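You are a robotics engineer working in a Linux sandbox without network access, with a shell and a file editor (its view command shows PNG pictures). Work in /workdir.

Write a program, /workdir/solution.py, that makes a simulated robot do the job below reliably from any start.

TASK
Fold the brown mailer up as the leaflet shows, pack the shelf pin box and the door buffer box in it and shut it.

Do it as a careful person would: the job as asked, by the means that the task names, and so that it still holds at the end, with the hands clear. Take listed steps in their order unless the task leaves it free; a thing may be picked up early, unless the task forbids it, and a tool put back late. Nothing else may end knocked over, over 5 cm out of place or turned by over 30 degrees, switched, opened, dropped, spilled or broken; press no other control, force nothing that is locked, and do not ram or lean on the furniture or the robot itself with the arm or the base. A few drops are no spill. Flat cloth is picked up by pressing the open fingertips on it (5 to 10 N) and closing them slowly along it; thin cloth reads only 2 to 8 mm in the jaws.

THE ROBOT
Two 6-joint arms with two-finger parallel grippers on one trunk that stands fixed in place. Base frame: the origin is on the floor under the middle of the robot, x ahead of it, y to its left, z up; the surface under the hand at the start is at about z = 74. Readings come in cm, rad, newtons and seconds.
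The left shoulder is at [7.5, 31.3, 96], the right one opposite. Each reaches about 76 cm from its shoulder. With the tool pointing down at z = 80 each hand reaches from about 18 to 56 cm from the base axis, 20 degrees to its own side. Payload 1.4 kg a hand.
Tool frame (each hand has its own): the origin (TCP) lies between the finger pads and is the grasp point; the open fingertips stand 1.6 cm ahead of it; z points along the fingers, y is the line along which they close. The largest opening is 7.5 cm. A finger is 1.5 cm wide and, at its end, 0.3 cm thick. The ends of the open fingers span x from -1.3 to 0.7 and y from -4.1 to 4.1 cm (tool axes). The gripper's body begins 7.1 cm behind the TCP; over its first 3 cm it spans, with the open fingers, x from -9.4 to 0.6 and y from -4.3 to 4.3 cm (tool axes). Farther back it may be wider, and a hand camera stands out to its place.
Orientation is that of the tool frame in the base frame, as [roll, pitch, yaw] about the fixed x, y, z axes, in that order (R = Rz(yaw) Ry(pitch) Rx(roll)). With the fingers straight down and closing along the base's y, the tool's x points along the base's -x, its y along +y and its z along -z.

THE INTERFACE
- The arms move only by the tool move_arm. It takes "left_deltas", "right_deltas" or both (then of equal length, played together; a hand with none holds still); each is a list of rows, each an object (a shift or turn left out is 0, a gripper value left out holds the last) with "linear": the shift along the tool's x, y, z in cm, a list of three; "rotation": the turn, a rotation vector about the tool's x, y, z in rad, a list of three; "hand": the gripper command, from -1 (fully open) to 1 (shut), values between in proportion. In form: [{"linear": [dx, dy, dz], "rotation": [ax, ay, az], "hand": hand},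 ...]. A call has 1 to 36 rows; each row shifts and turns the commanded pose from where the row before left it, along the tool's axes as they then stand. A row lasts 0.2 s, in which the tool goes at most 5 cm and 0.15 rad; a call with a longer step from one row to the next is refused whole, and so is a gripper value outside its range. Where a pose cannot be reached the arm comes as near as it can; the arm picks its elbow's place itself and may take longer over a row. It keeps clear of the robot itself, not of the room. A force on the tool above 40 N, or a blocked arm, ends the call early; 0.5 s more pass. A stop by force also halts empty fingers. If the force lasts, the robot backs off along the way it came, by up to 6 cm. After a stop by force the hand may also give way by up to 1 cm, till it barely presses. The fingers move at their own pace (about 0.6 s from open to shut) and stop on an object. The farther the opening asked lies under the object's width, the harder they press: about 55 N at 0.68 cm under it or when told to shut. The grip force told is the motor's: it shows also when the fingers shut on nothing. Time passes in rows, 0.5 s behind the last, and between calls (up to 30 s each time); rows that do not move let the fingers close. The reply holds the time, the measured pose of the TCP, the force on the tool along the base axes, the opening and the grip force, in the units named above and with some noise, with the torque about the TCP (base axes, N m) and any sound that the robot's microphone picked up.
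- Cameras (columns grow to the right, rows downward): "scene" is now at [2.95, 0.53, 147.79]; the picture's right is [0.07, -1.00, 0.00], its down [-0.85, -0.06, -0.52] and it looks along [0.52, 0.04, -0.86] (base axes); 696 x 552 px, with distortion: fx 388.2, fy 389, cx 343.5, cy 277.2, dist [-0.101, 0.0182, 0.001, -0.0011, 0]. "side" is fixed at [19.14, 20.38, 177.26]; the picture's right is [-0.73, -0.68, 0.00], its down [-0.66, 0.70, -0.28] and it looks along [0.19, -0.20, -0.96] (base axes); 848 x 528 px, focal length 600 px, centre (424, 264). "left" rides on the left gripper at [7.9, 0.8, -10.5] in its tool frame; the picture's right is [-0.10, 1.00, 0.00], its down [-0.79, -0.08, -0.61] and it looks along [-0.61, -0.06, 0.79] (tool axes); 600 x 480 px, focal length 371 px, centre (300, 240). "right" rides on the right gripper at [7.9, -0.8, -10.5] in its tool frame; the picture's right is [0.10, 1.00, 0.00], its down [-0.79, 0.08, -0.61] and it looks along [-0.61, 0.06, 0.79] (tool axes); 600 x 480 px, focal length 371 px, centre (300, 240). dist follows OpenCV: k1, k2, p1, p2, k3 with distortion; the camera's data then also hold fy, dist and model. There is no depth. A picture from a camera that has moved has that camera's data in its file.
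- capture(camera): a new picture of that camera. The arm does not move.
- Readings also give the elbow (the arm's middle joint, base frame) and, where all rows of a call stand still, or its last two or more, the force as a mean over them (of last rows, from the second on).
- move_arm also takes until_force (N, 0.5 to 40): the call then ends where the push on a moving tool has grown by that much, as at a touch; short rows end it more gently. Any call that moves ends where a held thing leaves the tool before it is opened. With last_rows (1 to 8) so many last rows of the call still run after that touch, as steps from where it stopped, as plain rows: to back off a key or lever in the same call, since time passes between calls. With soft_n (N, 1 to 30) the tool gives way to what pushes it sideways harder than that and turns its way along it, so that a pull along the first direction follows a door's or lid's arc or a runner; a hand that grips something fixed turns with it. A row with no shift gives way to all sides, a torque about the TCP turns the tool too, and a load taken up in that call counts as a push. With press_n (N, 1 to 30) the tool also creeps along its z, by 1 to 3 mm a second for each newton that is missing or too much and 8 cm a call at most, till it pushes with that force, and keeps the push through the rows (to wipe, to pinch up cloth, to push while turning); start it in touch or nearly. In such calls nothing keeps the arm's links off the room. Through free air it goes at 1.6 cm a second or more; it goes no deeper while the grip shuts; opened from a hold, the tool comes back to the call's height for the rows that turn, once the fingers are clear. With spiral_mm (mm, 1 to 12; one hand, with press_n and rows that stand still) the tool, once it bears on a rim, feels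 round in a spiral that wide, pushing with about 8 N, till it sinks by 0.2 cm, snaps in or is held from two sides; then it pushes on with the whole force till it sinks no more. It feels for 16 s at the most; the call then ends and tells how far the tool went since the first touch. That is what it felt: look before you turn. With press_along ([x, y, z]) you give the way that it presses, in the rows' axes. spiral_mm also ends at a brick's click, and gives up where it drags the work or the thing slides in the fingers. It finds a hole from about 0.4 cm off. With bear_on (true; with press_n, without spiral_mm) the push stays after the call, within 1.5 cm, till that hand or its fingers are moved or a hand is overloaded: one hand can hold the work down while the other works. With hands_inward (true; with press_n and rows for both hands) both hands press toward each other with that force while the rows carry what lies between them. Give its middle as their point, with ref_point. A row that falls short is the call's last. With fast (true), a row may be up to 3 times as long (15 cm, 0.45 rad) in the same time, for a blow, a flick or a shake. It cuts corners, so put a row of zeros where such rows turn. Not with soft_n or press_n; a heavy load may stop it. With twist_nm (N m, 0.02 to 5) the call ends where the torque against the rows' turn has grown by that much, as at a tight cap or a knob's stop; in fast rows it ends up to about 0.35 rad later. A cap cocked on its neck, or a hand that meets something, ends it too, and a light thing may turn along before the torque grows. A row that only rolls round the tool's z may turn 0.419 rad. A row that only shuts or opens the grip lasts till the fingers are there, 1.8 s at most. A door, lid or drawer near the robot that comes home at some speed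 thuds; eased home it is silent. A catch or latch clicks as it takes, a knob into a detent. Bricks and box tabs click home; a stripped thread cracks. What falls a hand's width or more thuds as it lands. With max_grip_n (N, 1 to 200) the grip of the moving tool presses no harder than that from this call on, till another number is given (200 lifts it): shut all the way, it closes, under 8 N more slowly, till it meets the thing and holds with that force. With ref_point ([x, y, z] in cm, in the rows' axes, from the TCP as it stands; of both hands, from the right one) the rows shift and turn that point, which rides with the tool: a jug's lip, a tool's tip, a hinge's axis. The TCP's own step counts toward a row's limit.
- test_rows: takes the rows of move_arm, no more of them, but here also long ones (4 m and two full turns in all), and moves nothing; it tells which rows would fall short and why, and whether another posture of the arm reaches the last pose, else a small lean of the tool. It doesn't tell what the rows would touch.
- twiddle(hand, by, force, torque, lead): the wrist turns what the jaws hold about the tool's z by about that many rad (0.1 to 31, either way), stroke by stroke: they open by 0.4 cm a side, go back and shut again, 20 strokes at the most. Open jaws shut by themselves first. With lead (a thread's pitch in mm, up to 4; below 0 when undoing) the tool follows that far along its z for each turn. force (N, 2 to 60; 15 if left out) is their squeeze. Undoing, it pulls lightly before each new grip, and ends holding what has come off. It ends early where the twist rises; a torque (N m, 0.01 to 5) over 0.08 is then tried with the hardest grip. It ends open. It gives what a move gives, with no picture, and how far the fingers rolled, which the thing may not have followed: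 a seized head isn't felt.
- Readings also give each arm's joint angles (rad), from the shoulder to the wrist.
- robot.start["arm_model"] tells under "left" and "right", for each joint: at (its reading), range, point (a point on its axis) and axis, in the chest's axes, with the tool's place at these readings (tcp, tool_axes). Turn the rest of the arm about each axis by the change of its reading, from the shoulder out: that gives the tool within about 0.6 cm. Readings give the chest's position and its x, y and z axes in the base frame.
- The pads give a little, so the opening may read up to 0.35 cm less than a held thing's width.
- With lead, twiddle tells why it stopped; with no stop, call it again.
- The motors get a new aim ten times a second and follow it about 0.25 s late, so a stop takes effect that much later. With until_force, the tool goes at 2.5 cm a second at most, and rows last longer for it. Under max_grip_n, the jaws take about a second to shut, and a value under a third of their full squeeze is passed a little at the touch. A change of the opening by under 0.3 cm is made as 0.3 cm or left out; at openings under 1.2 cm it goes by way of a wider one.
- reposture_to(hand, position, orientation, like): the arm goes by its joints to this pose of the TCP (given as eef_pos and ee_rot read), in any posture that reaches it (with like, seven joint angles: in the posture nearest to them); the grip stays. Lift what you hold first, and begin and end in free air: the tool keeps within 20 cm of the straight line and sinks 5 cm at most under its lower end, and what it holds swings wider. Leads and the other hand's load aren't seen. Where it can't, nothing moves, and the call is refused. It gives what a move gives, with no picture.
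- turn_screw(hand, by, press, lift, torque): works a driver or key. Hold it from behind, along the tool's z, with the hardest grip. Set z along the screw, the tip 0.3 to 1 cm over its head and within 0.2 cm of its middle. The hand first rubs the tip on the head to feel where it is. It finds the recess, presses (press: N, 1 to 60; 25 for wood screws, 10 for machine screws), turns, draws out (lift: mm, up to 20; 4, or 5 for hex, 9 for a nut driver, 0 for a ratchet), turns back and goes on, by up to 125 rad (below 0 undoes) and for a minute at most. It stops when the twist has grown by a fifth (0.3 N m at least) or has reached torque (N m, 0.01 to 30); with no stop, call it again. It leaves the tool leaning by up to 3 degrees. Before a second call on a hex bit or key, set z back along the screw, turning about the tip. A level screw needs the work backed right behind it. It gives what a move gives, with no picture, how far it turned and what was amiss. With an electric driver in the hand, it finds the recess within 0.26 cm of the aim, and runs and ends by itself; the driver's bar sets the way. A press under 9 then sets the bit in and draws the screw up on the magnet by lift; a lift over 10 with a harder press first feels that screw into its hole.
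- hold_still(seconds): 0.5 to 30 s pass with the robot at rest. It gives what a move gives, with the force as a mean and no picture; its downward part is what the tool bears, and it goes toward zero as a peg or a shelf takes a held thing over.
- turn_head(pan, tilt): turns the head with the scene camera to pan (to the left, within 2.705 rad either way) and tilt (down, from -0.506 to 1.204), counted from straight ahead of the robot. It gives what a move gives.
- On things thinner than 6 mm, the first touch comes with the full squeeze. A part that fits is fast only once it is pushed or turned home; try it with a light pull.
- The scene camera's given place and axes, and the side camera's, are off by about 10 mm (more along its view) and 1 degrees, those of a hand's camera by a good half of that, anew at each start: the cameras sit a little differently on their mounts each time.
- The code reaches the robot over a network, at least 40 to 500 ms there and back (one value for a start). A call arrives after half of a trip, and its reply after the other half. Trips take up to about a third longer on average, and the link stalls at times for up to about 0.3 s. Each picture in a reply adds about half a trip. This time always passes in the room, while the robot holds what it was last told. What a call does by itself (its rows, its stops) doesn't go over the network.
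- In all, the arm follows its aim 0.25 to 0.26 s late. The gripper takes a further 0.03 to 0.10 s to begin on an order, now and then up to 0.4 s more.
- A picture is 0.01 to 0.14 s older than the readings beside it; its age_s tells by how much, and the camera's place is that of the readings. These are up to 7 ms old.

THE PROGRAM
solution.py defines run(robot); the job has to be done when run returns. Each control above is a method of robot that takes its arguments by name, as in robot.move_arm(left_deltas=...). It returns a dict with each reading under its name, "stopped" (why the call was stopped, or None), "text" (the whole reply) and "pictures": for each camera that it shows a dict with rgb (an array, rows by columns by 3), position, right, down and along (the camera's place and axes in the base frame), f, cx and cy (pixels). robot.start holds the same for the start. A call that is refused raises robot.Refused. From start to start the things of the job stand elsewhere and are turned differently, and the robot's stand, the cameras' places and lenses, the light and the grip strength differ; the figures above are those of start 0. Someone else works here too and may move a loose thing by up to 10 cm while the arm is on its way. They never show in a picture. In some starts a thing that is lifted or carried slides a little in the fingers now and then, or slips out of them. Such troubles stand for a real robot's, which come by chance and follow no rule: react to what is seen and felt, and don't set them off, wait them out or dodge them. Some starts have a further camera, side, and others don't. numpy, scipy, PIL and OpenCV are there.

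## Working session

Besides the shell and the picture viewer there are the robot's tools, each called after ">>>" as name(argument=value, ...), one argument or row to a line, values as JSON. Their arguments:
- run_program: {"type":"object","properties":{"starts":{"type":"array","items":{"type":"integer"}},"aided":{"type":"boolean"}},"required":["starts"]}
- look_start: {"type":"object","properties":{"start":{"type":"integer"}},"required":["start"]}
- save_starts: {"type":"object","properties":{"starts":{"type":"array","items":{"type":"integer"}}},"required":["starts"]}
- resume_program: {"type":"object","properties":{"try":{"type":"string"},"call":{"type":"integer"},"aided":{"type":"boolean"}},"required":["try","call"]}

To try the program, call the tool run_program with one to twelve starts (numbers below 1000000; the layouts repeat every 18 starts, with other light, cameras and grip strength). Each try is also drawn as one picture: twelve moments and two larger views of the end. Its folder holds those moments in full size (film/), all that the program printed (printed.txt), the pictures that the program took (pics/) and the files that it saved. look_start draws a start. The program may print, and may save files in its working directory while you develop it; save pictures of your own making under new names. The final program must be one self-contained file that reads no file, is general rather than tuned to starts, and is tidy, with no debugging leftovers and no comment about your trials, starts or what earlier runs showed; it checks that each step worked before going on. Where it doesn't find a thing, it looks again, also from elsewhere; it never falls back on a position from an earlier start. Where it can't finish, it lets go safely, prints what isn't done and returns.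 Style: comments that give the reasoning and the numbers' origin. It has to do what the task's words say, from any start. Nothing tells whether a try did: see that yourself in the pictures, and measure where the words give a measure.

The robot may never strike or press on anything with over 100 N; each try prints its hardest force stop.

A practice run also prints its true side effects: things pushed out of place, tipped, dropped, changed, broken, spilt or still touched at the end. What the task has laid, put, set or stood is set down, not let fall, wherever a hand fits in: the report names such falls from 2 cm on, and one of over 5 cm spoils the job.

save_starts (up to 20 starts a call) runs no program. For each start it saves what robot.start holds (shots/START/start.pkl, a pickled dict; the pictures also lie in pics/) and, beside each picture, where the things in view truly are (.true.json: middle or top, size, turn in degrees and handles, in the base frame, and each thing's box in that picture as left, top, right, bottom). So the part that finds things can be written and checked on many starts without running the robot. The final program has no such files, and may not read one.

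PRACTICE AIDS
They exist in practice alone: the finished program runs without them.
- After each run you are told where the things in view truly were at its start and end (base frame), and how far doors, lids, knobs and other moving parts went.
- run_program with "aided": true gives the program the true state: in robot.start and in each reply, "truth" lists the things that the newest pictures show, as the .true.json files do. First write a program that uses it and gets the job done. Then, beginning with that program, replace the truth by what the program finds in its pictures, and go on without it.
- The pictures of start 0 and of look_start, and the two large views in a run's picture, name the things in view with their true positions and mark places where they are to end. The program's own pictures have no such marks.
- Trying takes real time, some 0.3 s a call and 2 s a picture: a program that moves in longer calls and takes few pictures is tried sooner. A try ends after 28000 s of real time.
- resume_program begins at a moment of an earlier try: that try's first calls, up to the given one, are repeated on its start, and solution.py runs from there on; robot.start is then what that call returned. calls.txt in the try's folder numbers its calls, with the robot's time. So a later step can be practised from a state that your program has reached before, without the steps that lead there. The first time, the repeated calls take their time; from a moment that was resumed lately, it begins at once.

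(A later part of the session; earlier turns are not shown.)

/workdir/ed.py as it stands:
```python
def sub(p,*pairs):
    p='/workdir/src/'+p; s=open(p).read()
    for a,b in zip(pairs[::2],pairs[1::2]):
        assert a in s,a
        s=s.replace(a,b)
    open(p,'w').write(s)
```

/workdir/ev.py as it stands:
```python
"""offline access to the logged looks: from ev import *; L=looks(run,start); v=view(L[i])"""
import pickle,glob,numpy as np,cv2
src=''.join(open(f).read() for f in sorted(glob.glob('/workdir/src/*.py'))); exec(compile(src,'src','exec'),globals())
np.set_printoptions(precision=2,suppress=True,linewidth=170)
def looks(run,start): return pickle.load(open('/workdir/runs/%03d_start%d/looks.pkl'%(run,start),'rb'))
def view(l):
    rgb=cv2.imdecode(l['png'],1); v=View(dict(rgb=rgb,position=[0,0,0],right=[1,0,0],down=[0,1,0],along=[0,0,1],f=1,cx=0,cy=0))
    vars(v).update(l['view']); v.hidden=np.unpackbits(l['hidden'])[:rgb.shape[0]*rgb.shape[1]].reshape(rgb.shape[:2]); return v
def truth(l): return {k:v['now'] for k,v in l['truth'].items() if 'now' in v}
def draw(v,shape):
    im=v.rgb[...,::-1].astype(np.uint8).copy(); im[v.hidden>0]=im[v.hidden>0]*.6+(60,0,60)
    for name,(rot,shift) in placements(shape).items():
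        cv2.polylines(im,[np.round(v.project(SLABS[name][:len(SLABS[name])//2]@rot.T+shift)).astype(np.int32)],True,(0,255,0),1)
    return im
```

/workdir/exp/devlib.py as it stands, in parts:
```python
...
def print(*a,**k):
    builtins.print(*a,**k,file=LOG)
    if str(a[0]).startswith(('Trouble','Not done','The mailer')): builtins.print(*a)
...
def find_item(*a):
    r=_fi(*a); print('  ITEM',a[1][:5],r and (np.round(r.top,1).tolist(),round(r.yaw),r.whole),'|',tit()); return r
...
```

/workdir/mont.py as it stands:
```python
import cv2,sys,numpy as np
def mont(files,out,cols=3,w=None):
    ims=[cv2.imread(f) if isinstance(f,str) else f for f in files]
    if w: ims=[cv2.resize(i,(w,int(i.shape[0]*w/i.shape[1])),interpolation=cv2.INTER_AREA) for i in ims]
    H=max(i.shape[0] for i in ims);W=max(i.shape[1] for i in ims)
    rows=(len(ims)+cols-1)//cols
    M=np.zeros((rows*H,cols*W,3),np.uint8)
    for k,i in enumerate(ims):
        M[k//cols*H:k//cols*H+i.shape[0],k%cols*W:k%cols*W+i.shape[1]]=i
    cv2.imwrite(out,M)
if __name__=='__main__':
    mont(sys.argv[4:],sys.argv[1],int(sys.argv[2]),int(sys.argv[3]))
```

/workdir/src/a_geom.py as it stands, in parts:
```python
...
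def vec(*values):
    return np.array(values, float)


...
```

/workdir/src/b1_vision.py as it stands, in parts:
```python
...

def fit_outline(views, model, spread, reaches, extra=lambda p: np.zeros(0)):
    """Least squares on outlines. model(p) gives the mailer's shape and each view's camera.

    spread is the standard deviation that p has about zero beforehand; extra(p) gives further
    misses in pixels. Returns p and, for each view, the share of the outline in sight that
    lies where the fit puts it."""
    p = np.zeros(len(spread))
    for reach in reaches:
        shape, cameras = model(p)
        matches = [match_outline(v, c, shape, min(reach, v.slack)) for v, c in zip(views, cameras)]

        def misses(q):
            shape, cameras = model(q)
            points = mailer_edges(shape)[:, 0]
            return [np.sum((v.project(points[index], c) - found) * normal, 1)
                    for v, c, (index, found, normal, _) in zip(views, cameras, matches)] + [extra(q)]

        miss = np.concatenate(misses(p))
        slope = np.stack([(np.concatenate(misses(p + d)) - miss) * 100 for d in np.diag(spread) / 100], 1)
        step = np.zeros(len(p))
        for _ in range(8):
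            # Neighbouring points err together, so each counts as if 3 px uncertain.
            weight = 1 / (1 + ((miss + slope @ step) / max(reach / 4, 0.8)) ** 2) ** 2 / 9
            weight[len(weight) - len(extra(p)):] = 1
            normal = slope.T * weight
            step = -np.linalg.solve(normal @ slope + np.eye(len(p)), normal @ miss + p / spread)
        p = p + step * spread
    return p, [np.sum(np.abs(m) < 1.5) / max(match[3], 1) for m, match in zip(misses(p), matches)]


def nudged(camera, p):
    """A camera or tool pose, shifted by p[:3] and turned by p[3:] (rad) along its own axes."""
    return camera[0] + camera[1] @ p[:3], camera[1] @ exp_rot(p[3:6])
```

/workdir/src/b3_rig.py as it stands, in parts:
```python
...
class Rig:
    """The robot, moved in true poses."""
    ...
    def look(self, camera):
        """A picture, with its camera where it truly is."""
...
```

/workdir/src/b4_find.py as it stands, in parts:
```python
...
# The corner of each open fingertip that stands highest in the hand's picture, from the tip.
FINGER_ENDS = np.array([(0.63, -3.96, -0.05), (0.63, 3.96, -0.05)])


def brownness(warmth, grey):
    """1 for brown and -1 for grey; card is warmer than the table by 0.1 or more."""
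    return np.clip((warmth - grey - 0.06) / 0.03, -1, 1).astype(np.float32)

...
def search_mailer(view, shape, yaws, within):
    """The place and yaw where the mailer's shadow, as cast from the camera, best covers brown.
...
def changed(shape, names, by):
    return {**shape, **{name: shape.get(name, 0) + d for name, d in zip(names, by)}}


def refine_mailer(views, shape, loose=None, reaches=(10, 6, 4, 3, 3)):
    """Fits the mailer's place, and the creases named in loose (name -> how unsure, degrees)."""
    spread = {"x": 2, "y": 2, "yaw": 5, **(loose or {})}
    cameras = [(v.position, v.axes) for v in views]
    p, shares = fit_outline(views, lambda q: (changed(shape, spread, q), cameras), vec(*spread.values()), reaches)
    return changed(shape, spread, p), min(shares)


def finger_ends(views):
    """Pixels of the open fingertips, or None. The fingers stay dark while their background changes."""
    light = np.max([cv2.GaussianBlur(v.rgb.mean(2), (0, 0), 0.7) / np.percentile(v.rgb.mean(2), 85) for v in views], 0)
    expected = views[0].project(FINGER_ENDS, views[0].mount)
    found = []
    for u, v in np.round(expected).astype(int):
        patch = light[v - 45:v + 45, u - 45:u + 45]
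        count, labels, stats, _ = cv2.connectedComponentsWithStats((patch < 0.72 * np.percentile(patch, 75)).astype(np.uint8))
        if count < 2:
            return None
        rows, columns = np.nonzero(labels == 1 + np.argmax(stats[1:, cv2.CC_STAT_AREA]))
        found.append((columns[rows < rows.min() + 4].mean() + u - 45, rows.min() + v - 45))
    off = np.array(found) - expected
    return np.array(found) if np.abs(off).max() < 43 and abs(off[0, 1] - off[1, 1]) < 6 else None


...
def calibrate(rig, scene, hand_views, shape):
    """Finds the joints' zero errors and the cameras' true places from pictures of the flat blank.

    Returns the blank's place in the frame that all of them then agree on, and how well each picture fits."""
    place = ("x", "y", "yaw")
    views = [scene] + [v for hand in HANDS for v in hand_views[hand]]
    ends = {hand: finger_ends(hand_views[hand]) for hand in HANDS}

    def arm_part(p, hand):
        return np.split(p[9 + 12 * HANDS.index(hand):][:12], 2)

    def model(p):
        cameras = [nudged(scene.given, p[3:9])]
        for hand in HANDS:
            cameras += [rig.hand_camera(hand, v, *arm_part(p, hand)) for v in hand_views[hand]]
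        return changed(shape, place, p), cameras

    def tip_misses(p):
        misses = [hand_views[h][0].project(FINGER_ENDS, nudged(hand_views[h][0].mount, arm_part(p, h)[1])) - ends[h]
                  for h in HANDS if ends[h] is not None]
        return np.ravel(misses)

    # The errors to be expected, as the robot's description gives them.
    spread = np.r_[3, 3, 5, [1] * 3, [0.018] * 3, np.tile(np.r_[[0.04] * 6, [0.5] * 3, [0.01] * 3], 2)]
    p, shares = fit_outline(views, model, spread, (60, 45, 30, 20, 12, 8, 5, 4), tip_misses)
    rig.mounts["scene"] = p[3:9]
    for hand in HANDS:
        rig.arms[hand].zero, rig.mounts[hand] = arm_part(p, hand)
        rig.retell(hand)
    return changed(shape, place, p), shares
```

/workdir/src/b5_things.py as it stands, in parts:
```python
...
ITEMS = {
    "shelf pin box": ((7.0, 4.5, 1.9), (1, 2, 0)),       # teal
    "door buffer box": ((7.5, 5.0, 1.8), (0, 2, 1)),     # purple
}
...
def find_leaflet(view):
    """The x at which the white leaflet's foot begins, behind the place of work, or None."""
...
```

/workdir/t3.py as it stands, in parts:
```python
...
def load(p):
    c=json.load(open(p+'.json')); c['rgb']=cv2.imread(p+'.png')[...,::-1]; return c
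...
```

View /workdir/v/m.png

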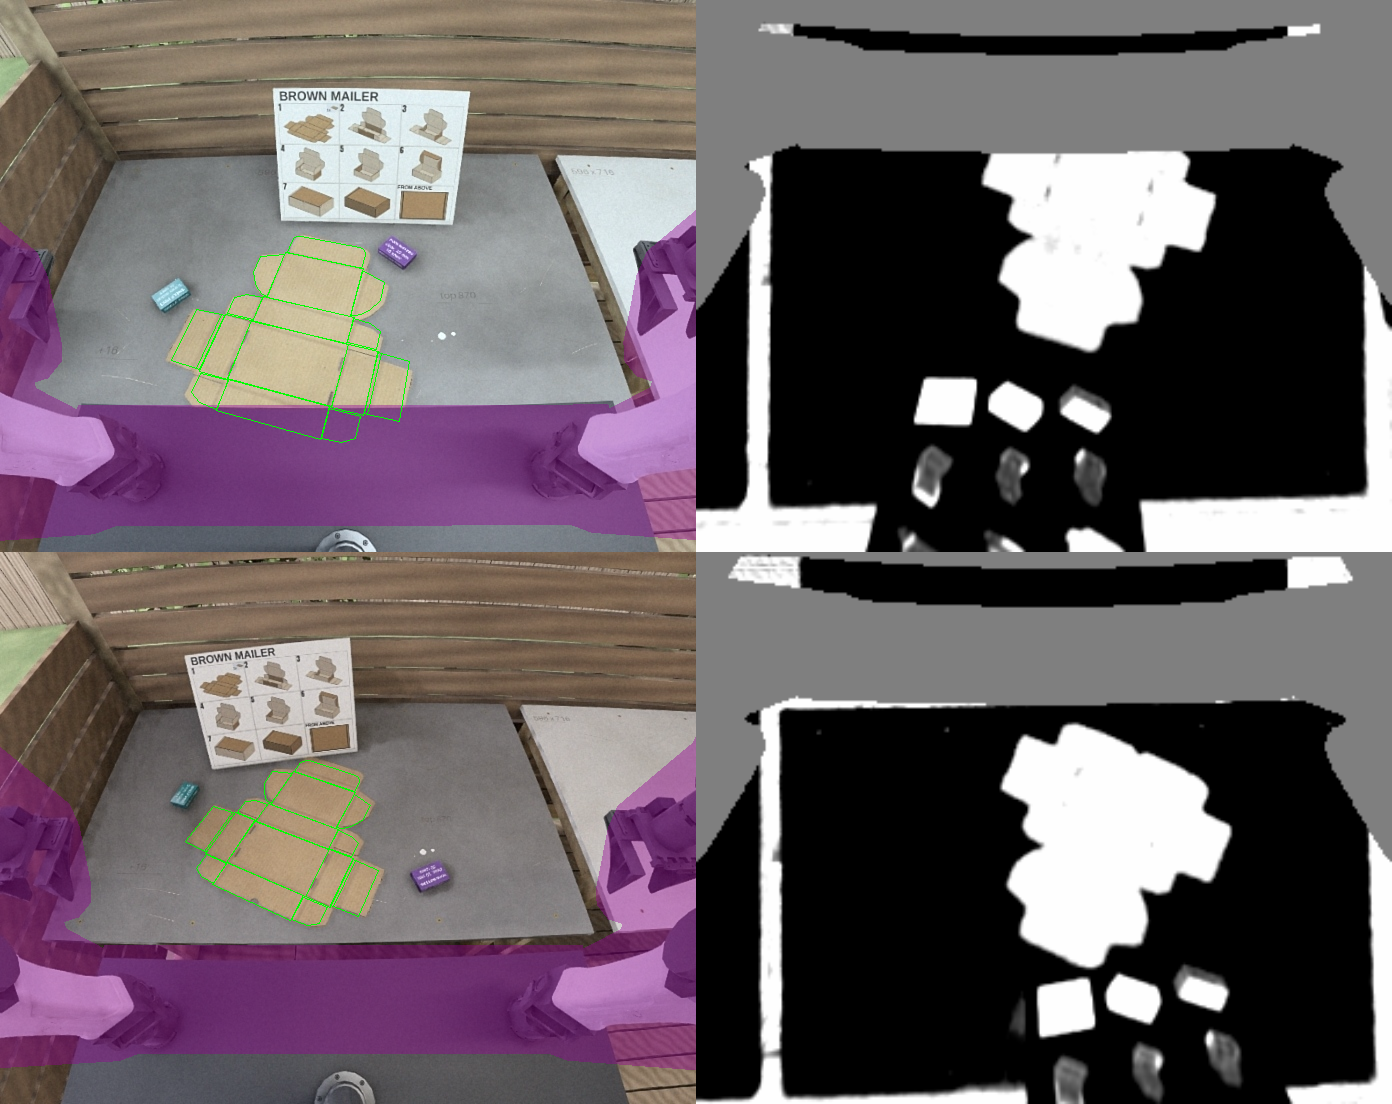

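```bash
cd /workdir && cat src/b3_rig.py src/b2_arm.py; cat exp/devlib.py; ls shots
```

```text
class Trouble(Exception):
    """A step could not be done."""


class Stopped(Trouble):
    """The robot ended a move early."""


class Pose:
    """Where a hand's tip is to be, its axes, its opening, and its push (N) and twist (N cm) there."""

    def __init__(self, tip, rot, gap=0.0, push=(0, 0, 0), twist=(0, 0, 0)):
        self.tip, self.rot, self.gap, self.push, self.twist = vec(*tip), rot, gap, vec(*push), vec(*twist)

    def but(self, **changes):
        return Pose(**{**vars(self), **changes})

    def shifted(self, by):
        return self.but(tip=self.tip + by)

    def back(self, way):
        return self.shifted(-way * self.rot[:, 2])

    def eased(self):
        return self.but(push=(0, 0, 0), twist=(0, 0, 0))

    def toward(self, other, t):
        rot = self.rot @ exp_rot(t * log_rot(self.rot.T @ other.rot))
        return Pose(rot=rot, **{name: value + t * (vars(other)[name] - value)
                                for name, value in vars(self).items() if name != "rot"})

    def rows_to(self, other, step):
        """Rows needed to get there; a turn counts as the way of a point 25 cm out."""
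        way = max(np.linalg.norm(other.tip - self.tip), 25 * np.linalg.norm(log_rot(self.rot.T @ other.rot)))
        return max(1, int(np.ceil(max(way / step, np.linalg.norm(other.push - self.push) / 4,
                                      abs(other.gap - self.gap) / (2.5 * step)))))


class Rig:
    """The robot, moved in true poses."""

    def __init__(self, robot):
        self.robot, self.reading, self.clicks = robot, robot.start, 0
        chest = vec(*robot.start["chest position"])
        self.arms = {h: Arm(robot.start["arm_model"][h], chest) for h in HANDS}
        self.mounts = {name: np.zeros(6) for name in HANDS + ("scene",)}
        self.aim, self.goal, self.guess, self.adrift = {}, {}, {}, set()
        for hand in HANDS:
            self.restart(hand, self.opening(hand))

    def angles(self, hand):
        return vec(*self.reading[hand + "_joint angles"])[JOINTS]

    def opening(self, hand):
        return self.reading[hand + "_finger_gap"]

    def force(self, hand):
        """The force on the tool."""
        return vec(*self.reading[hand + "_wrist_force"])

    def pose(self, hand):
        """Where the hand truly is."""
        arm, angles = self.arms[hand], self.angles(hand)
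        # The load is told better by how far the joints lag than by the force reading.
        aimed, _ = arm.inverse(self.aim[hand][0] + self.aim[hand][1] @ TIP, self.aim[hand][1], angles)
        bent = FLEX / SOFTNESS * (angles - aimed)
        return Pose(*arm.forward(angles + arm.error(angles) + bent)[:2], self.opening(hand))

    def lag(self, hand):
        """How far the tip stands off its goal. A push that meets nothing carries it well beyond."""
        return np.linalg.norm(self.pose(hand).tip - self.goal[hand].tip)

    def restart(self, hand, gap):
        """After a stop the robot counts its rows from where the hand stands."""
        rot = Rotation.from_euler("xyz", self.reading[hand + "_ee_rot"]).as_matrix()
        self.aim[hand] = vec(*self.reading[hand + "_eef_pos"]), rot
        self.goal[hand] = Pose(*self.aim[hand], gap)
        self.retell(hand)

    def retell(self, hand):
        """Takes the goal from where the hand stands."""
        self.guess[hand] = self.angles(hand) + self.arms[hand].error(self.angles(hand))
        self.goal[hand] = Pose(*self.arms[hand].forward(self.guess[hand])[:2], self.goal[hand].gap)

    def rows(self, hand, poses):
        """The rows for these poses, each with the aim and the angles that it leaves."""
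        arm, angles, (place, rot), out = self.arms[hand], self.guess[hand], self.aim[hand], []
        for pose in poses:
            angles, miss = arm.inverse(pose.tip, pose.rot, angles)
            if miss > 1.0:
                raise Trouble(f"the {hand} hand can't reach {np.round(pose.tip, 1)}")
            # A soft joint pushes by being aimed beyond where it can go.
            lead = (SOFTNESS + FLEX) * (arm.forward(angles)[2].T @ np.r_[pose.push, pose.twist])
            tip, new_rot, _ = arm.forward(np.clip(angles - arm.error(angles) + lead, *arm.limits))
            new_place = tip - new_rot @ TIP
            shift, spin = new_place - place, log_rot(rot.T @ new_rot)
            count = int(max(np.linalg.norm(shift) / 4.9, np.linalg.norm(spin) / 0.148)) + 1
            for _ in range(count):
                row = {"linear": (rot.T @ shift / count).tolist(), "rotation": (spin / count).tolist(),
                       "hand": float(np.clip(1 - 2 * pose.gap / OPEN, -1, 1))}
                place, rot = place + shift / count, rot @ exp_rot(spin / count)
                out.append((row, (place, rot), angles, pose))
        return out

    def note(self, reply):
        """Counts the clicks that were heard."""
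        self.clicks += sum(line.count("click") for line in reply["text"].splitlines() if line.startswith("heard"))
        return reply

    def play(self, tracks, **options):
        """Plays a pose a row."""
        rows = {hand: self.rows(hand, poses) for hand, poses in tracks.items()}
        length = max(map(len, rows.values()))
        for hand, steps in rows.items():
            steps += [({"hand": steps[-1][0]["hand"]},) + steps[-1][1:]] * (length - len(steps))
        for first in range(0, length, 36):
            part = {hand: steps[first:first + 36] for hand, steps in rows.items()}
            self.reading = self.note(self.robot.move_arm(
                **{hand + "_deltas": [step[0] for step in steps] for hand, steps in part.items()}, **options))
            for hand, steps in part.items():
                _, self.aim[hand], self.guess[hand], self.goal[hand] = steps[-1]
            why = self.reading["stopped"]
            if why or "out of reach" in self.reading["text"]:
                self.recover(HANDS if why else part, part)
                raise Stopped(why or "a hand fell short")

    def recover(self, hands, moving):
        """A stop also takes the push from the hand that stood still, so that gets it back, unless it was overloaded."""
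        goals, why = dict(self.goal), self.reading["text"]
        for hand in hands:
            self.restart(hand, goals[hand].gap)
            self.adrift.add(hand)
        for hand in hands:
            if hand not in moving and goals[hand].push.any() and f"({hand} hand)" not in why:
                self.move(hand, goals[hand])

    def move(self, hand, *poses, **options):
        self.move_together({hand: poses}, **options)

    def move_together(self, ways, step=2.5, **options):
        """Each hand goes through its poses in straight lines, in time with the other, step cm a row."""
        tracks, last = {hand: [] for hand in ways}, dict(self.goal)
        for poses in zip(*ways.values()):
            count = max(last[hand].rows_to(pose, step) for hand, pose in zip(ways, poses))
            for hand, pose in zip(ways, poses):
                tracks[hand] += [last[hand].toward(pose, (k + 1) / count) for k in range(count)]
                last[hand] = pose
        self.play(tracks, **options)

    def joint_track(self, hand, pose):
        """Poses on the way that turns each joint evenly, which no joint's end can cut off."""
        arm, begin, first = self.arms[hand], self.guess[hand], self.goal[hand]
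        end, miss = arm.inverse(pose.tip, pose.rot, arm.facing(pose.tip, pose.rot))
        if miss > 1.0:
            raise Trouble(f"the {hand} hand can't reach {np.round(pose.tip, 1)}")
        count = int(max(np.linalg.norm(pose.tip - first.tip) / 3.5, np.linalg.norm(end - begin) / 0.13)) + 1
        return [Pose(*arm.forward(begin + (end - begin) * k / count)[:2], pose.gap) for k in range(1, count + 1)]

    def travel(self, **poses):
        """Free moves of one hand or both."""
        self.play({hand: self.joint_track(hand, pose) for hand, pose in poses.items()})
        # A call that was cut short leaves the robot's aim uncertain, till a move to an absolute pose sets it.
        for hand in self.adrift & set(poses):
            self.adrift.remove(hand)
            place, rot = self.aim[hand]
            with suppress(self.robot.Refused):
                self.reading = self.robot.reposture_to(hand=hand, position=place.tolist(), like=self.reading[hand + "_joint angles"],
                                                       orientation=Rotation.from_matrix(rot).as_euler("xyz").tolist())

    def wait(self, seconds):
        self.reading = self.note(self.robot.hold_still(seconds=seconds))

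    def shut(self, hand, pose, force):
        """Under a limit on the grip the jaws are slow, so this waits till they stand still. Returns the opening."""
        self.move(hand, *[pose] * 6, max_grip_n=force)
        before = OPEN + 1
        while before - self.opening(hand) > 0.08 and self.opening(hand) > 0.3:
            before = self.opening(hand)
            self.wait(0.5)
        return self.opening(hand)

    def turn_head(self, pan):
        """A tilt of 1 rad has the whole table in view."""
        self.reading = self.note(self.robot.turn_head(pan=pan, tilt=1.0))

    def look(self, camera):
        """A picture, with its camera where it truly is."""
        view = View(self.note(self.robot.capture(camera=camera))["pictures"][camera])
        if camera in HANDS:
            view.angles = self.angles(camera)
            tip, rot, _ = self.arms[camera].forward(view.angles)
            view.mount = rot.T @ (view.position - tip), rot.T @ view.axes
            view.given = self.hand_camera(camera, view, self.arms[camera].zero, np.zeros(6))
            grey = cv2.GaussianBlur(view.rgb.mean(2), (0, 0), 2)
            fingers = grey < 0.42 * np.percentile(grey, 85)
            view.hidden = cv2.dilate(fingers.astype(np.uint8), np.ones((5, 5)))
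        else:
            view.given = view.position, view.axes
        view.position, view.axes = nudged(view.given, self.mounts[camera])
        self.hide_robot(view, camera)
        return view

    def hand_camera(self, hand, view, zero, mount):
        arm = self.arms[hand]
        tip, rot, _ = arm.forward(view.angles + arm.error(view.angles, zero))
        return nudged((tip + rot @ view.mount[0], rot @ view.mount[1]), mount)

    def hide_robot(self, view, camera):
        """Marks what the trunk's deck and the arms cover in the head's picture."""
        if camera != "scene":
            return
        deck = np.array([(x, y, 89.3) for x in (0, 16.8) for y in (-42, 42)])
        fill_hull(view.hidden, view.project(deck))
        ball = np.array([unit(v) for v in np.mgrid[-1:2, -1:2, -1:2].reshape(3, -1).T if v.any()])
        for hand in HANDS:
            pose, elbow = self.pose(hand), vec(*self.reading[hand + "_elbow"])
            palm, wrist = (pose.tip + pose.rot @ vec(-4.5, 0, -back) for back in (11, 27))
            shoulder = self.arms[hand].points[0] * [1, 1, 0] + vec(0, 0, 96)
            links = [(shoulder, 6, elbow, 6.5), (elbow, 8, wrist, 7.5), (wrist, 6.5, palm, 7.5),
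                     (palm, 7.5, pose.tip, 1 + pose.gap / 2), (palm, 4, pose.tip + pose.rot @ vec(8.5, 0, -12.5), 2.5)]
            for a, size_a, b, size_b in links:
                fill_hull(view.hidden, view.project(np.vstack([a + size_a * ball, b + size_b * ball])))


# ---------------------------------------------------------------- the arms

HANDS = ("left", "right")
SIGN = {"left": -1, "right": 1}     # of x in the mailer frame
JOINTS = [0, 1, 3, 4, 5, 6]         # the third of the seven readings is no joint
TIP = vec(0.1, 0, 1.6)              # midway between the fingers' ends, in the tool frame
OPEN = 7.5
# Found by pressing a fingertip on the table: how far each joint stays behind its
# aim, and how far it bends on top of what it reads, in rad for each N cm.
SOFTNESS = 0.01 / vec(300, 360, 350, 20, 16, 10)
FLEX = 0.01 / vec(1500, 1800, 1200, 150, 90, 100)
WEIGHT = vec(0, 0, -10)             # of wrist and gripper, in N


class Arm:
    """One arm's kinematics. Angles called true have the zero errors and the bending added."""

    def __init__(self, model, chest):
        self.rest = vec(*model["at"])[JOINTS]
        self.limits = np.array(model["range"], float)[JOINTS].T
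        self.points = np.array(model["point"], float)[JOINTS] + chest
        self.axes = np.array([unit(a) for a in np.array(model["axis"], float)[JOINTS]])
        u, _, vt = np.linalg.svd(np.array(model["tool_axes"], float).T)
        self.tool = vec(*model["tcp"]) + chest, u @ vt
        self.zero = np.zeros(6)

    def forward(self, angles):
        """The tip's place, the tool's axes, and the Jacobian (tip's shift, then turn)."""
        rot, shift = np.eye(3), np.zeros(3)
        points, spins = np.zeros((6, 3)), np.zeros((6, 3))
        for i in range(6):
            points[i], spins[i] = rot @ self.points[i] + shift, rot @ self.axes[i]
            step = exp_rot(spins[i] * (angles[i] - self.rest[i]))
            rot, shift = step @ rot, step @ (shift - points[i]) + points[i]
        tip = rot @ (self.tool[0] + self.tool[1] @ TIP) + shift
        return tip, rot @ self.tool[1], np.hstack([np.cross(spins, tip - points), spins]).T

    def inverse(self, tip, rot, angles):
        """Angles for a pose, from a guess near them, and by how many cm they miss it."""
        scale = vec(1, 1, 1, 20, 20, 20)
        for _ in range(40):
            at, axes_at, jacobian = self.forward(angles)
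            miss = np.r_[tip - at, cv2.Rodrigues(rot @ axes_at.T)[0].ravel()] * scale
            if np.abs(miss).max() < 0.005:
                break
            jacobian = jacobian * scale[:, None]
            step = np.linalg.solve(jacobian.T @ jacobian + 0.3 * np.eye(6), jacobian.T @ miss)
            angles = np.clip(angles + step * min(1, 0.4 / np.abs(step).max()), *self.limits)
        return angles, np.linalg.norm(miss)

    def facing(self, tip, rot):
        """A guess for inverse: elbow up, turned toward the place, the wrist rolled to suit."""
        out = tip - 25 * rot[:, 2] - self.points[0]
        angles = vec(np.arctan2(out[1], out[0]) * self.axes[0, 2], 0.6, 1.7, 0.8, np.pi / 2, 0)
        _, at, jacobian = self.forward(angles)
        swung = exp_rot(np.cross(at[:, 2], rot[:, 2])) @ at
        roll = np.arctan2(np.cross(swung[:, 0], rot[:, 0]) @ rot[:, 2], swung[:, 0] @ rot[:, 0])
        angles[5] = roll * np.sign(jacobian[3:, 5] @ at[:, 2])
        return np.clip(angles, *self.limits)

    def error(self, angles, zero=None):
        """True angles less read ones, for the unloaded arm."""
        _, rot, jacobian = self.forward(angles)
        torque = jacobian.T @ np.r_[WEIGHT, np.cross(-15.6 * rot[:, 2], WEIGHT)]
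        return (self.zero if zero is None else zero) + FLEX * torque

# ---- development only
import pickle, builtins, sys
np.set_printoptions(precision=2, suppress=True, linewidth=170)
LOG=open('log.txt','w',buffering=1)
def print(*a,**k):
    builtins.print(*a,**k,file=LOG)
    if str(a[0]).startswith(('Trouble','Not done','The mailer')): builtins.print(*a)
TRUTH={}; TRIES=3
SHORT={'front wall':'front','back wall':'back','tuck flap':'tuck','outer wall':'outer','wall top':'rim','inner wall':'inner','lid wing':'wing'}
class Spy:
    def __init__(s,r): s.r=r; s.start=r.start; s.n=0; s.Refused=r.Refused; s.note(r.start)
    def note(s,rep):
        for t in rep.get('truth',[]) or []:
            n=t['name'].replace('brown mailer ','')
            for a,b in SHORT.items(): n=n.replace(a,b)
            TRUTH[n]=t
        extra=[l for l in rep['text'].split('\n') if not l.startswith(('clock','left_','right_','chest','head pan','left joints','right joints','truth','stops so far'))]
        if extra and 'left_eef_pos' in rep and s.n: print('   TEXT',s.n,' '.join(extra)[:170])
        return rep
    def __getattr__(s,k):
        def f(**kw):
            s.n+=1; return s.note(getattr(s.r,k)(**kw))
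        return f
def tshape():
    m=TRUTH['brown mailer']
    return dict(x=m['centre'][0],y=m['centre'][1],yaw=m['yaw'],**{k:v['now'] for k,v in TRUTH.items() if 'now' in v})
def fmt(s):
    g=lambda k:'%.0f'%s.get(k,0); o='%.1f %.1f %.0f'%(s['x'],s['y'],s['yaw'])
    for k in ('front','back','lid','tuck'):
        if abs(s.get(k,0))>1.5: o+=' '+k[0]+g(k)
    for tag,ks in (('E',[f'{h} {w} ear' for h in HANDS for w in('front','back')]),('L',['left outer','left rim','left inner']),('R',['right outer','right rim','right inner']),('W',['left wing','right wing'])):
        if max(abs(s.get(k,0)) for k in ks)>1.5: o+=' '+tag+','.join(map(g,ks))
    return o
def tr():
    if 'brown mailer' not in TRUTH: return ''
    m=TRUTH['brown mailer']
    return 'T '+fmt(tshape())+(' tilt%s'%m['tilt'] if m.get('tilt',0)>1 else '')
def tit(): return ' '.join('%s%s%.0f'%(n[0],TRUTH[n]['centre'],TRUTH[n]['yaw']) for n in ITEMS if n in TRUTH)
JOB=[None]; STATES={}; LOOKS=[]
def keep(rig):
    job=JOB[0]
    STATES[rig.robot.n]=pickle.dumps(dict(zero={h:rig.arms[h].zero for h in HANDS},mounts=rig.mounts,aim=rig.aim,guess=rig.guess,
        goal={h:vars(g) for h,g in rig.goal.items()},job={k:v for k,v in vars(job).items() if k!='rig'},truth=TRUTH))
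def save():
    pickle.dump(STATES,open('state.pkl','wb')); pickle.dump(LOOKS,open('looks.pkl','wb'))
def caller():
    f=sys._getframe(2); ch=[]
    while f and f.f_code.co_name not in('work','run'):
        if f.f_code.co_name not in('move','move_together','travel','<lambda>'): ch.append(f.f_code.co_name)
        f=f.f_back
    return '<'.join(ch[:2])
def hand_line(job,h):
    rig=job.rig
    if 'yaw' not in job.shape: return h[0]
    R=placements(job.shape)['base'][0]; f=lambda v,d=1:','.join('%.*f'%(d,x) for x in v)
    return '%s %s e%s F%s g%.2f'%(h[0],f(job.tip(h)),f(R.T@(rig.pose(h).tip-rig.goal[h].tip)),f(R.T@rig.force(h),0),rig.opening(h))
def st(job,h,tag=''): keep(job.rig); print('#%d'%job.rig.robot.n,tag,hand_line(job,h),tr())
_play,_wait,_look,_jlook=Rig.play,Rig.wait,Rig.look,Job.look
def _kept(rig,tracks,**k):
    who=caller()
    try: _play(rig,tracks,**k)
    finally:
        keep(rig); it=any(w in who for w in ('item','pack','hover'))
        print('#%d'%rig.robot.n,who,' '.join(hand_line(JOB[0],h) for h in tracks),'|',tit() if it else tr())
def _waited(rig,s): _wait(rig,s); keep(rig); print('#%d'%rig.robot.n,'wait',s,'|',tr())
def _looked(rig,camera):
    v=_look(rig,camera); LOOKS.append(dict(n=rig.robot.n,camera=camera,who=caller(),png=cv2.imencode('.jpg',v.rgb.astype(np.uint8),[1,97])[1],hidden=np.packbits(v.hidden>0),
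        view={k:x for k,x in vars(v).items() if k not in('rgb','warmth','hidden')},shape=dict(JOB[0].shape),truth=dict(TRUTH))); return v
def _jlooked(job,*a,**k):
    v=_jlook(job,*a,**k); print('  LOOK',fmt(job.shape),'|',tr()); return v
Rig.play,Rig.wait,Rig.look,Job.look=_kept,_waited,_looked,_jlooked
_insp=Job.inspect
def _inspected(job,h,x,z,g): _insp(job,h,x,z,g); print('  INSPECT',' '.join('%s %.1f(%.1f)'%(c,job.shape[c],tshape().get(c,0)) for c in g[0]))
Job.inspect=_inspected
_fi=find_item
def find_item(*a):
    r=_fi(*a); print('  ITEM',a[1][:5],r and (np.round(r.top,1).tolist(),round(r.yaw),r.whole),'|',tit()); return r
def marked(what,step):
    def f(job):
        job.rig.wait(.5); print('STEP',what,'#%d'%job.rig.robot.n,'t%.0f'%job.rig.reading['clock'],tr(),tit())
        try: step(job)
        finally: save()
    return what,f
def begin(robot):
    JOB[0]=Job(Rig(Spy(robot))); return JOB[0]
def resume(robot):
    """job as it stood at call RESUME_CALL of an earlier try"""
    if 'RESUME_STATE' not in globals(): return begin(robot)
    d=pickle.loads(RESUME_STATE); TRUTH.update(d['truth'])
    rig=Rig(Spy(robot)); rig.robot.n=RESUME_CALL
    for h in HANDS: rig.arms[h].zero=d['zero'][h]
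    rig.mounts=d['mounts']; rig.aim=d['aim']; rig.guess=d['guess']; rig.goal={h:Pose(**g) for h,g in d['goal'].items()}
    job=JOB[0]=Job(rig); vars(job).update(d['job'])
    return job
def steps(job,a=0,b=99,tries=TRIES):
    left=work(job,[marked(*s) for s in STEPS[a:b]],tries)
    job.rig.wait(.5); print('END',left,'#%d'%job.rig.robot.n,'t%.0f'%job.rig.reading['clock'],tr(),tit()); save()
0
1
10
11
12
13
14
15
16
17
2
3
4
5
6
7
8
9
```

>>> save_starts(
  starts=[200,201,202,203,204,205,206,207,208,209,210,211,212,213,214,215,216,217,218,219],
)

```text
shots/200: start.pkl, pics/000_scene.true.json, pics/000_right.true.json, pics/000_left.true.json, pics/000_side.true.json
shots/201: start.pkl, pics/000_scene.true.json, pics/000_right.true.json, pics/000_left.true.json, pics/000_side.true.json
shots/202: start.pkl, pics/000_scene.true.json, pics/000_right.true.json, pics/000_left.true.json, pics/000_side.true.json
shots/203: start.pkl, pics/000_scene.true.json, pics/000_right.true.json, pics/000_left.true.json, pics/000_side.true.json
shots/204: start.pkl, pics/000_scene.true.json, pics/000_right.true.json, pics/000_left.true.json, pics/000_side.true.json
shots/205: start.pkl, pics/000_scene.true.json, pics/000_right.true.json, pics/000_left.true.json, pics/000_side.true.json
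shots/206: start.pkl, pics/000_scene.true.json, pics/000_right.true.json, pics/000_left.true.json, pics/000_side.true.json
shots/207: start.pkl, pics/000_scene.true.json, pics/000_right.true.json, pics/000_left.true.json, pics/000_side.true.json
shots/208: start.pkl, pics/000_scene.true.json, pics/000_right.true.json, pics/000_left.true.json, pics/000_side.true.json
shots/209: start.pkl, pics/000_scene.true.json, pics/000_right.true.json, pics/000_left.true.json, pics/000_side.true.json
shots/210: start.pkl, pics/000_scene.true.json, pics/000_right.true.json, pics/000_left.true.json, pics/000_side.true.json
shots/211: start.pkl, pics/000_scene.true.json, pics/000_right.true.json, pics/000_left.true.json, pics/000_side.true.json
shots/212: start.pkl, pics/000_scene.true.json, pics/000_right.true.json, pics/000_left.true.json, pics/000_side.true.json
shots/213: start.pkl, pics/000_scene.true.json, pics/000_right.true.json, pics/000_left.true.json, pics/000_side.true.json
shots/214: start.pkl, pics/000_scene.true.json, pics/000_right.true.json, pics/000_left.true.json, pics/000_side.true.json
shots/215: start.pkl, pics/000_scene.true.json, pics/000_right.true.json, pics/000_left.true.json, pics/000_side.true.json
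shots/216: start.pkl, pics/000_scene.true.json, pics/000_right.true.json, pics/000_left.true.json, pics/000_side.true.json
shots/217: start.pkl, pics/000_scene.true.json, pics/000_right.true.json, pics/000_left.true.json, pics/000_side.true.json
shots/218: start.pkl, pics/000_scene.true.json, pics/000_right.true.json, pics/000_left.true.json, pics/000_side.true.json
shots/219: start.pkl, pics/000_scene.true.json, pics/000_right.true.json, pics/000_left.true.json, pics/000_side.true.json
```

```bash
cd /workdir && python3 - <<'X'
from ed import sub
sub('b1_vision.py','''def fit_outline(views, model, spread, reaches, extra=lambda p: np.zeros(0)):''','''def fit_outline(views, model, spread, reaches, extra=lambda p: np.zeros(0), begin=0):''',
'''    p = np.zeros(len(spread))
    for reach''','''    p = np.zeros(len(spread)) + begin
    for reach''')
sub('b4_find.py','''def finger_ends(views):''','''def refine_blank(scene, shape):
    """Fits the flat blank's place and the head camera's error, which makes it look up to a twentieth too big or small."""
    def model(p):
        return changed(shape, PLACE, p), [nudged(scene.given, p[3:])]

    p, shares = fit_outline([scene], model, np.r_[5, 5, 10, HEAD_ERROR], (12, 10, 8, 6, 4, 3, 3))
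    return changed(shape, PLACE, p), p[3:], shares[0]


def finger_ends(views):''',
'''(0.63, 3.96, -0.05)])
''','''(0.63, 3.96, -0.05)])
PLACE = ("x", "y", "yaw")
# The errors to be expected (cm, rad), as the robot's description gives them.
HEAD_ERROR = np.r_[[1] * 3, [0.018] * 3]
ARM_ERROR = np.r_[[0.04] * 6, [0.5] * 3, [0.01] * 3]       # the joints, then the hand's camera
''',
'''    place = ("x", "y", "yaw")
    views = [scene]''','''    views = [scene]''',
'''        return changed(shape, place, p), cameras''','''        return changed(shape, PLACE, p), cameras''',
'''    # The errors to be expected, as the robot's description gives them.
    spread = np.r_[3, 3, 5, [1] * 3, [0.018] * 3, np.tile(np.r_[[0.04] * 6, [0.5] * 3, [0.01] * 3], 2)]
    p, shares = fit_outline(views, model, spread, (60, 45, 30, 20, 12, 8, 5, 4), tip_misses)
''','''    spread = np.r_[3, 3, 5, HEAD_ERROR, ARM_ERROR, ARM_ERROR]
    begin = np.r_[0, 0, 0, rig.mounts["scene"], 0 * ARM_ERROR, 0 * ARM_ERROR]
    p, shares = fit_outline(views, model, spread, (60, 45, 30, 20, 12, 8, 5, 4), tip_misses, begin)
''',
'''    return changed(shape, place, p), shares''','''    return changed(shape, PLACE, p), shares''')
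X
cat > t19.py <<'X'
from ev import *
import sys,json,os
from multiprocessing import Pool
cv2.setNumThreads(1)
class R:
    def __init__(s,st): s.start=st
    def capture(s,camera): return s.start
def one(n):
    st=pickle.load(open(f'shots/{n}/start.pkl','rb')); rig=Rig(R(st)); v=rig.look('scene')
    T=json.load(open(f'shots/{n}/pics/000_scene.true.json'))
    T=T if isinstance(T,list) else T.get('things',T); T={t['name']:t for t in T}
    m=T['brown mailer']; t=vec(*m['centre'][:2],m['yaw'])
    s=search_mailer(v,{"x":42,"y":0,"yaw":0},np.arange(-180,180,5),45)
    a,sa=refine_mailer([v],s); b,p,sb=refine_blank(v,s)
    e=lambda s:np.round(vec(s['x'],s['y'],s['yaw'])-t,1)
    rig.mounts['scene']=p; v=rig.look('scene'); o=''
    for name in ITEMS:
        r=find_item(v,name)
        if name in T: o+=' %s %s'%(name[0],r and (np.round(r.top[:2]-T[name]['centre'][:2],1).tolist(),r.whole))
    lf=[k for k in T if 'leaflet' in k]
    return f'{n} rigid {e(a)} {sa:.2f} free {e(b)} {sb:.2f} {o} leaf {find_leaflet(v)} {T[lf[0]]["centre"] if lf else ""}'
if __name__=='__main__':
    with Pool(os.cpu_count()) as P:
        for l in P.map(one,sorted(map(int,sys.argv[1:] or os.listdir('shots')))): print(l)
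X
nproc; time python3 t19.py
```

```text
2
0 rigid [ 1.9  0.1 -0.4] 0.71 free [ 0.4 -0.6 -0.5] 0.88  s ([0.4, -1.1], True) d ([0.1, -0.5], True) leaf 67.0 
1 rigid [-0.6 -2.7  1. ] 0.82 free [ 0.3 -2.2  0.8] 0.89  s ([-0.1, -2.6], True) d ([0.5, -2.0], True) leaf 67.0 
2 rigid [-1.7  0.6 -0.5] 0.76 free [-0.3 -0.1 -0.3] 0.91  s ([0.1, -0.5], True) d ([-0.7, -0.3], True) leaf 63.0 
3 rigid [0.1 0.7 0.7] 0.90 free [0.3 0.6 0.7] 0.90  s ([-0.5, 0.8], True) d ([0.7, 0.8], True) leaf 80.0 
4 rigid [ 0.  -1.9 -0.8] 0.79 free [ 0.8 -1.8 -0.8] 0.87  s ([0.8, -2.3], True) d ([1.1, -1.4], True) leaf 67.0 
5 rigid [ 0.9  0.2 -2.6] 0.74 free [ 0.2 -0.7 -2.1] 0.90  s ([1.2, -1.0], True) d ([-0.8, -0.7], True) leaf 75.5 
6 rigid [-1.3 -2.6 -1.1] 0.75 free [-2.1 -1.  -1.4] 0.90  s ([-1.2, -0.7], True) d ([-2.8, -1.4], True) leaf 69.5 
7 rigid [ 1.  -0.8  0.2] 0.78 free [-0.3 -0.6  0.7] 0.93  s ([-0.7, -0.9], True) d ([0.1, -0.4], True) leaf 63.5 
8 rigid [ 0.5 -1.  -0.9] 0.65 free [-0.6 -0.8 -0.6] 0.88  s ([-0.5, -1.3], True) d ([-0.3, -1.2], True) leaf 74.0 
9 rigid [ 1.4 -0.1 -0.7] 0.87 free [ 0.7 -0.7 -0.4] 0.93  s ([0.8, -1.2], True) d ([0.4, -1.0], True) leaf 64.0 
10 rigid [-2.4  1.   0.2] 0.83 free [-1.8  0.1  0.3] 0.88  s ([-2.1, -0.1], True) d ([-1.4, 0.3], True) leaf 72.5 
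11 rigid [1.3 0.7 1. ] 0.92 free [0.8 0.6 1.1] 0.94  s ([0.5, 0.2], True) d ([1.2, 0.8], True) leaf 70.5 
12 rigid [-1.6  0.4 -0. ] 0.90 free [-1.   0.3 -0. ] 0.92  s ([-0.9, 0.0], True) d ([-1.2, 0.6], True) leaf 69.0 
13 rigid [-0.8 -2.   0.4] 0.89 free [ 0.  -1.5  0.2] 0.92  s ([-0.4, -1.7], True) d ([0.4, -1.5], True) leaf 62.5 
14 rigid [ 4.2 -0.7  1. ] 0.33 free [-0.3  0.9 -0.2] 0.90  s ([0.1, 0.9], True) d ([-0.2, 1.0], True) leaf 78.0 
15 rigid [ 1.9  0.  -0.6] 0.80 free [ 0.9 -0.  -0.7] 0.90  s ([1.2, -0.6], True) d ([0.7, -0.4], True) leaf 68.5 
16 rigid [ 0.2  0.4 -0.2] 0.87 free [ 0.9  0.6 -0.3] 0.89  s ([0.8, 0.2], True) d ([0.8, 1.0], True) leaf 75.5 
17 rigid [ 1.1 -0.5 -0.4] 0.89 free [ 0.4 -0.3 -0.3] 0.93  s ([0.3, -0.4], True) d ([0.7, -0.4], True) leaf 72.0 
200 rigid [-0.2  0.8  0.9] 0.60 free [-1.3  0.6  1.1] 0.87  s ([-2.4, 0.3], True) d ([-1.0, 0.9], True) leaf 61.5 
201 rigid [0.2 0.6 1.2] 0.62 free [-1.   0.7  0.8] 0.91  s ([-1.7, 0.5], True) d ([-0.5, 0.9], True) leaf 78.5 
202 rigid [ 0.7 -1.7 -0.5] 0.72 free [ 0.1 -1.3 -0.9] 0.92  s ([0.2, -1.6], True) d ([0.2, -0.9], True) leaf 65.0 
203 rigid [-0.2  0.6 -1.6] 0.82 free [ 0.5  0.3 -1.5] 0.84  s ([0.8, -0.3], True) d ([-0.3, 0.5], True) leaf 76.0 
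204 rigid [-0.2  0.3 -0.2] 0.91 free [-0.5  0.9 -0.2] 0.92  s ([-0.3, 1.0], True) d ([-0.6, 1.1], True) leaf 71.5 
205 rigid [ 0.2  2.  -0.6] 0.67 free [-0.8  1.6  0.2] 0.86  s ([-0.8, 1.5], True) d ([-0.9, 1.8], True) leaf 63.5 
206 rigid [-0.4  1.  -1.2] 0.63 free [-1.5  0.3 -0.5] 0.92  s ([-1.1, 0.2], True) d ([-1.5, 0.2], True) leaf 73.0 
207 rigid [ 0.2 -0.7  1. ] 0.87 free [-0.1 -1.3  1.2] 0.93  s ([-0.8, -1.4], True) d ([0.4, -0.8], True) leaf 64.0 
208 rigid [-1.2  2.1  1.3] 0.79 free [-2.2  1.1  1.7] 0.87  s ([-3.3, 1.1], True) d ([-0.9, 0.7], True) leaf None 
209 rigid [0.9 1.8 0.9] 0.90 free [0.4 1.5 1.1] 0.90  s ([0.2, 1.2], True) d ([0.8, 1.7], True) leaf 70.5 
210 rigid [ 1.5 -0.2  0.2] 0.50 free [ 0.3  0.3 -0.2] 0.91  s ([0.3, -0.0], True) d ([0.0, 0.4], True) leaf 70.5 
211 rigid [1.1 0.2 0.6] 0.57 free [-0.3  0.5 -0. ] 0.93  s ([0.1, 3.8], False) d ([-0.4, 0.9], True) leaf 63.5 
212 rigid [ 0.9 -0.9 -0.3] 0.68 free [ 0.2 -0.7 -0.8] 0.90  s ([0.4, -0.9], True) d None leaf None 
213 rigid [1.2 0.7 0.9] 0.80 free [0.8 1.  0.4] 0.89  s ([0.7, 1.0], True) d ([0.8, 1.4], True) leaf 67.5 
214 rigid [-0.1 -0.3 -0.6] 0.47 free [-1.5  0.1 -0.6] 0.91  s ([-1.3, 0.0], True) d ([-3.1, -1.7], False) leaf 74.5 
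215 rigid [ 0.9 -0.2  0.3] 0.92 free [0.4 0.  0.3] 0.93  s ([0.1, 0.2], True) d ([0.8, -1.3], False) leaf 72.0 
216 rigid [ 0.6 -0.6  0.7] 0.93 free [ 0.3 -0.7  0.7] 0.94  s ([-0.2, -0.8], True) d ([0.7, -0.4], True) leaf 65.0 
217 rigid [-0.9 -1.2  0.7] 0.81 free [-0.4 -1.   0.6] 0.86  s None d ([-0.1, -0.8], True) leaf 66.5 
218 rigid [0.1 2.1 0.1] 0.91 free [0.4 1.4 0.3] 0.93  s ([0.3, 1.3], True) d ([0.3, 1.5], True) leaf 63.5 
219 rigid [ 0.5  0.8 -0.4] 0.53 free [-0.5 -0.3  0.2] 0.90  s ([-0.7, -0.5], False) d ([-1.2, 0.1], False) leaf 79.0 
real	0m7.860s
user	0m13.598s
sys	0m0.907s
```

```bash
cd /workdir && python3 mont.py v/m.png 3 560 $(for n in 208 212 219 211 214 217; do echo shots/$n/pics/000_scene.png; done)
```

```text
(no output)
```

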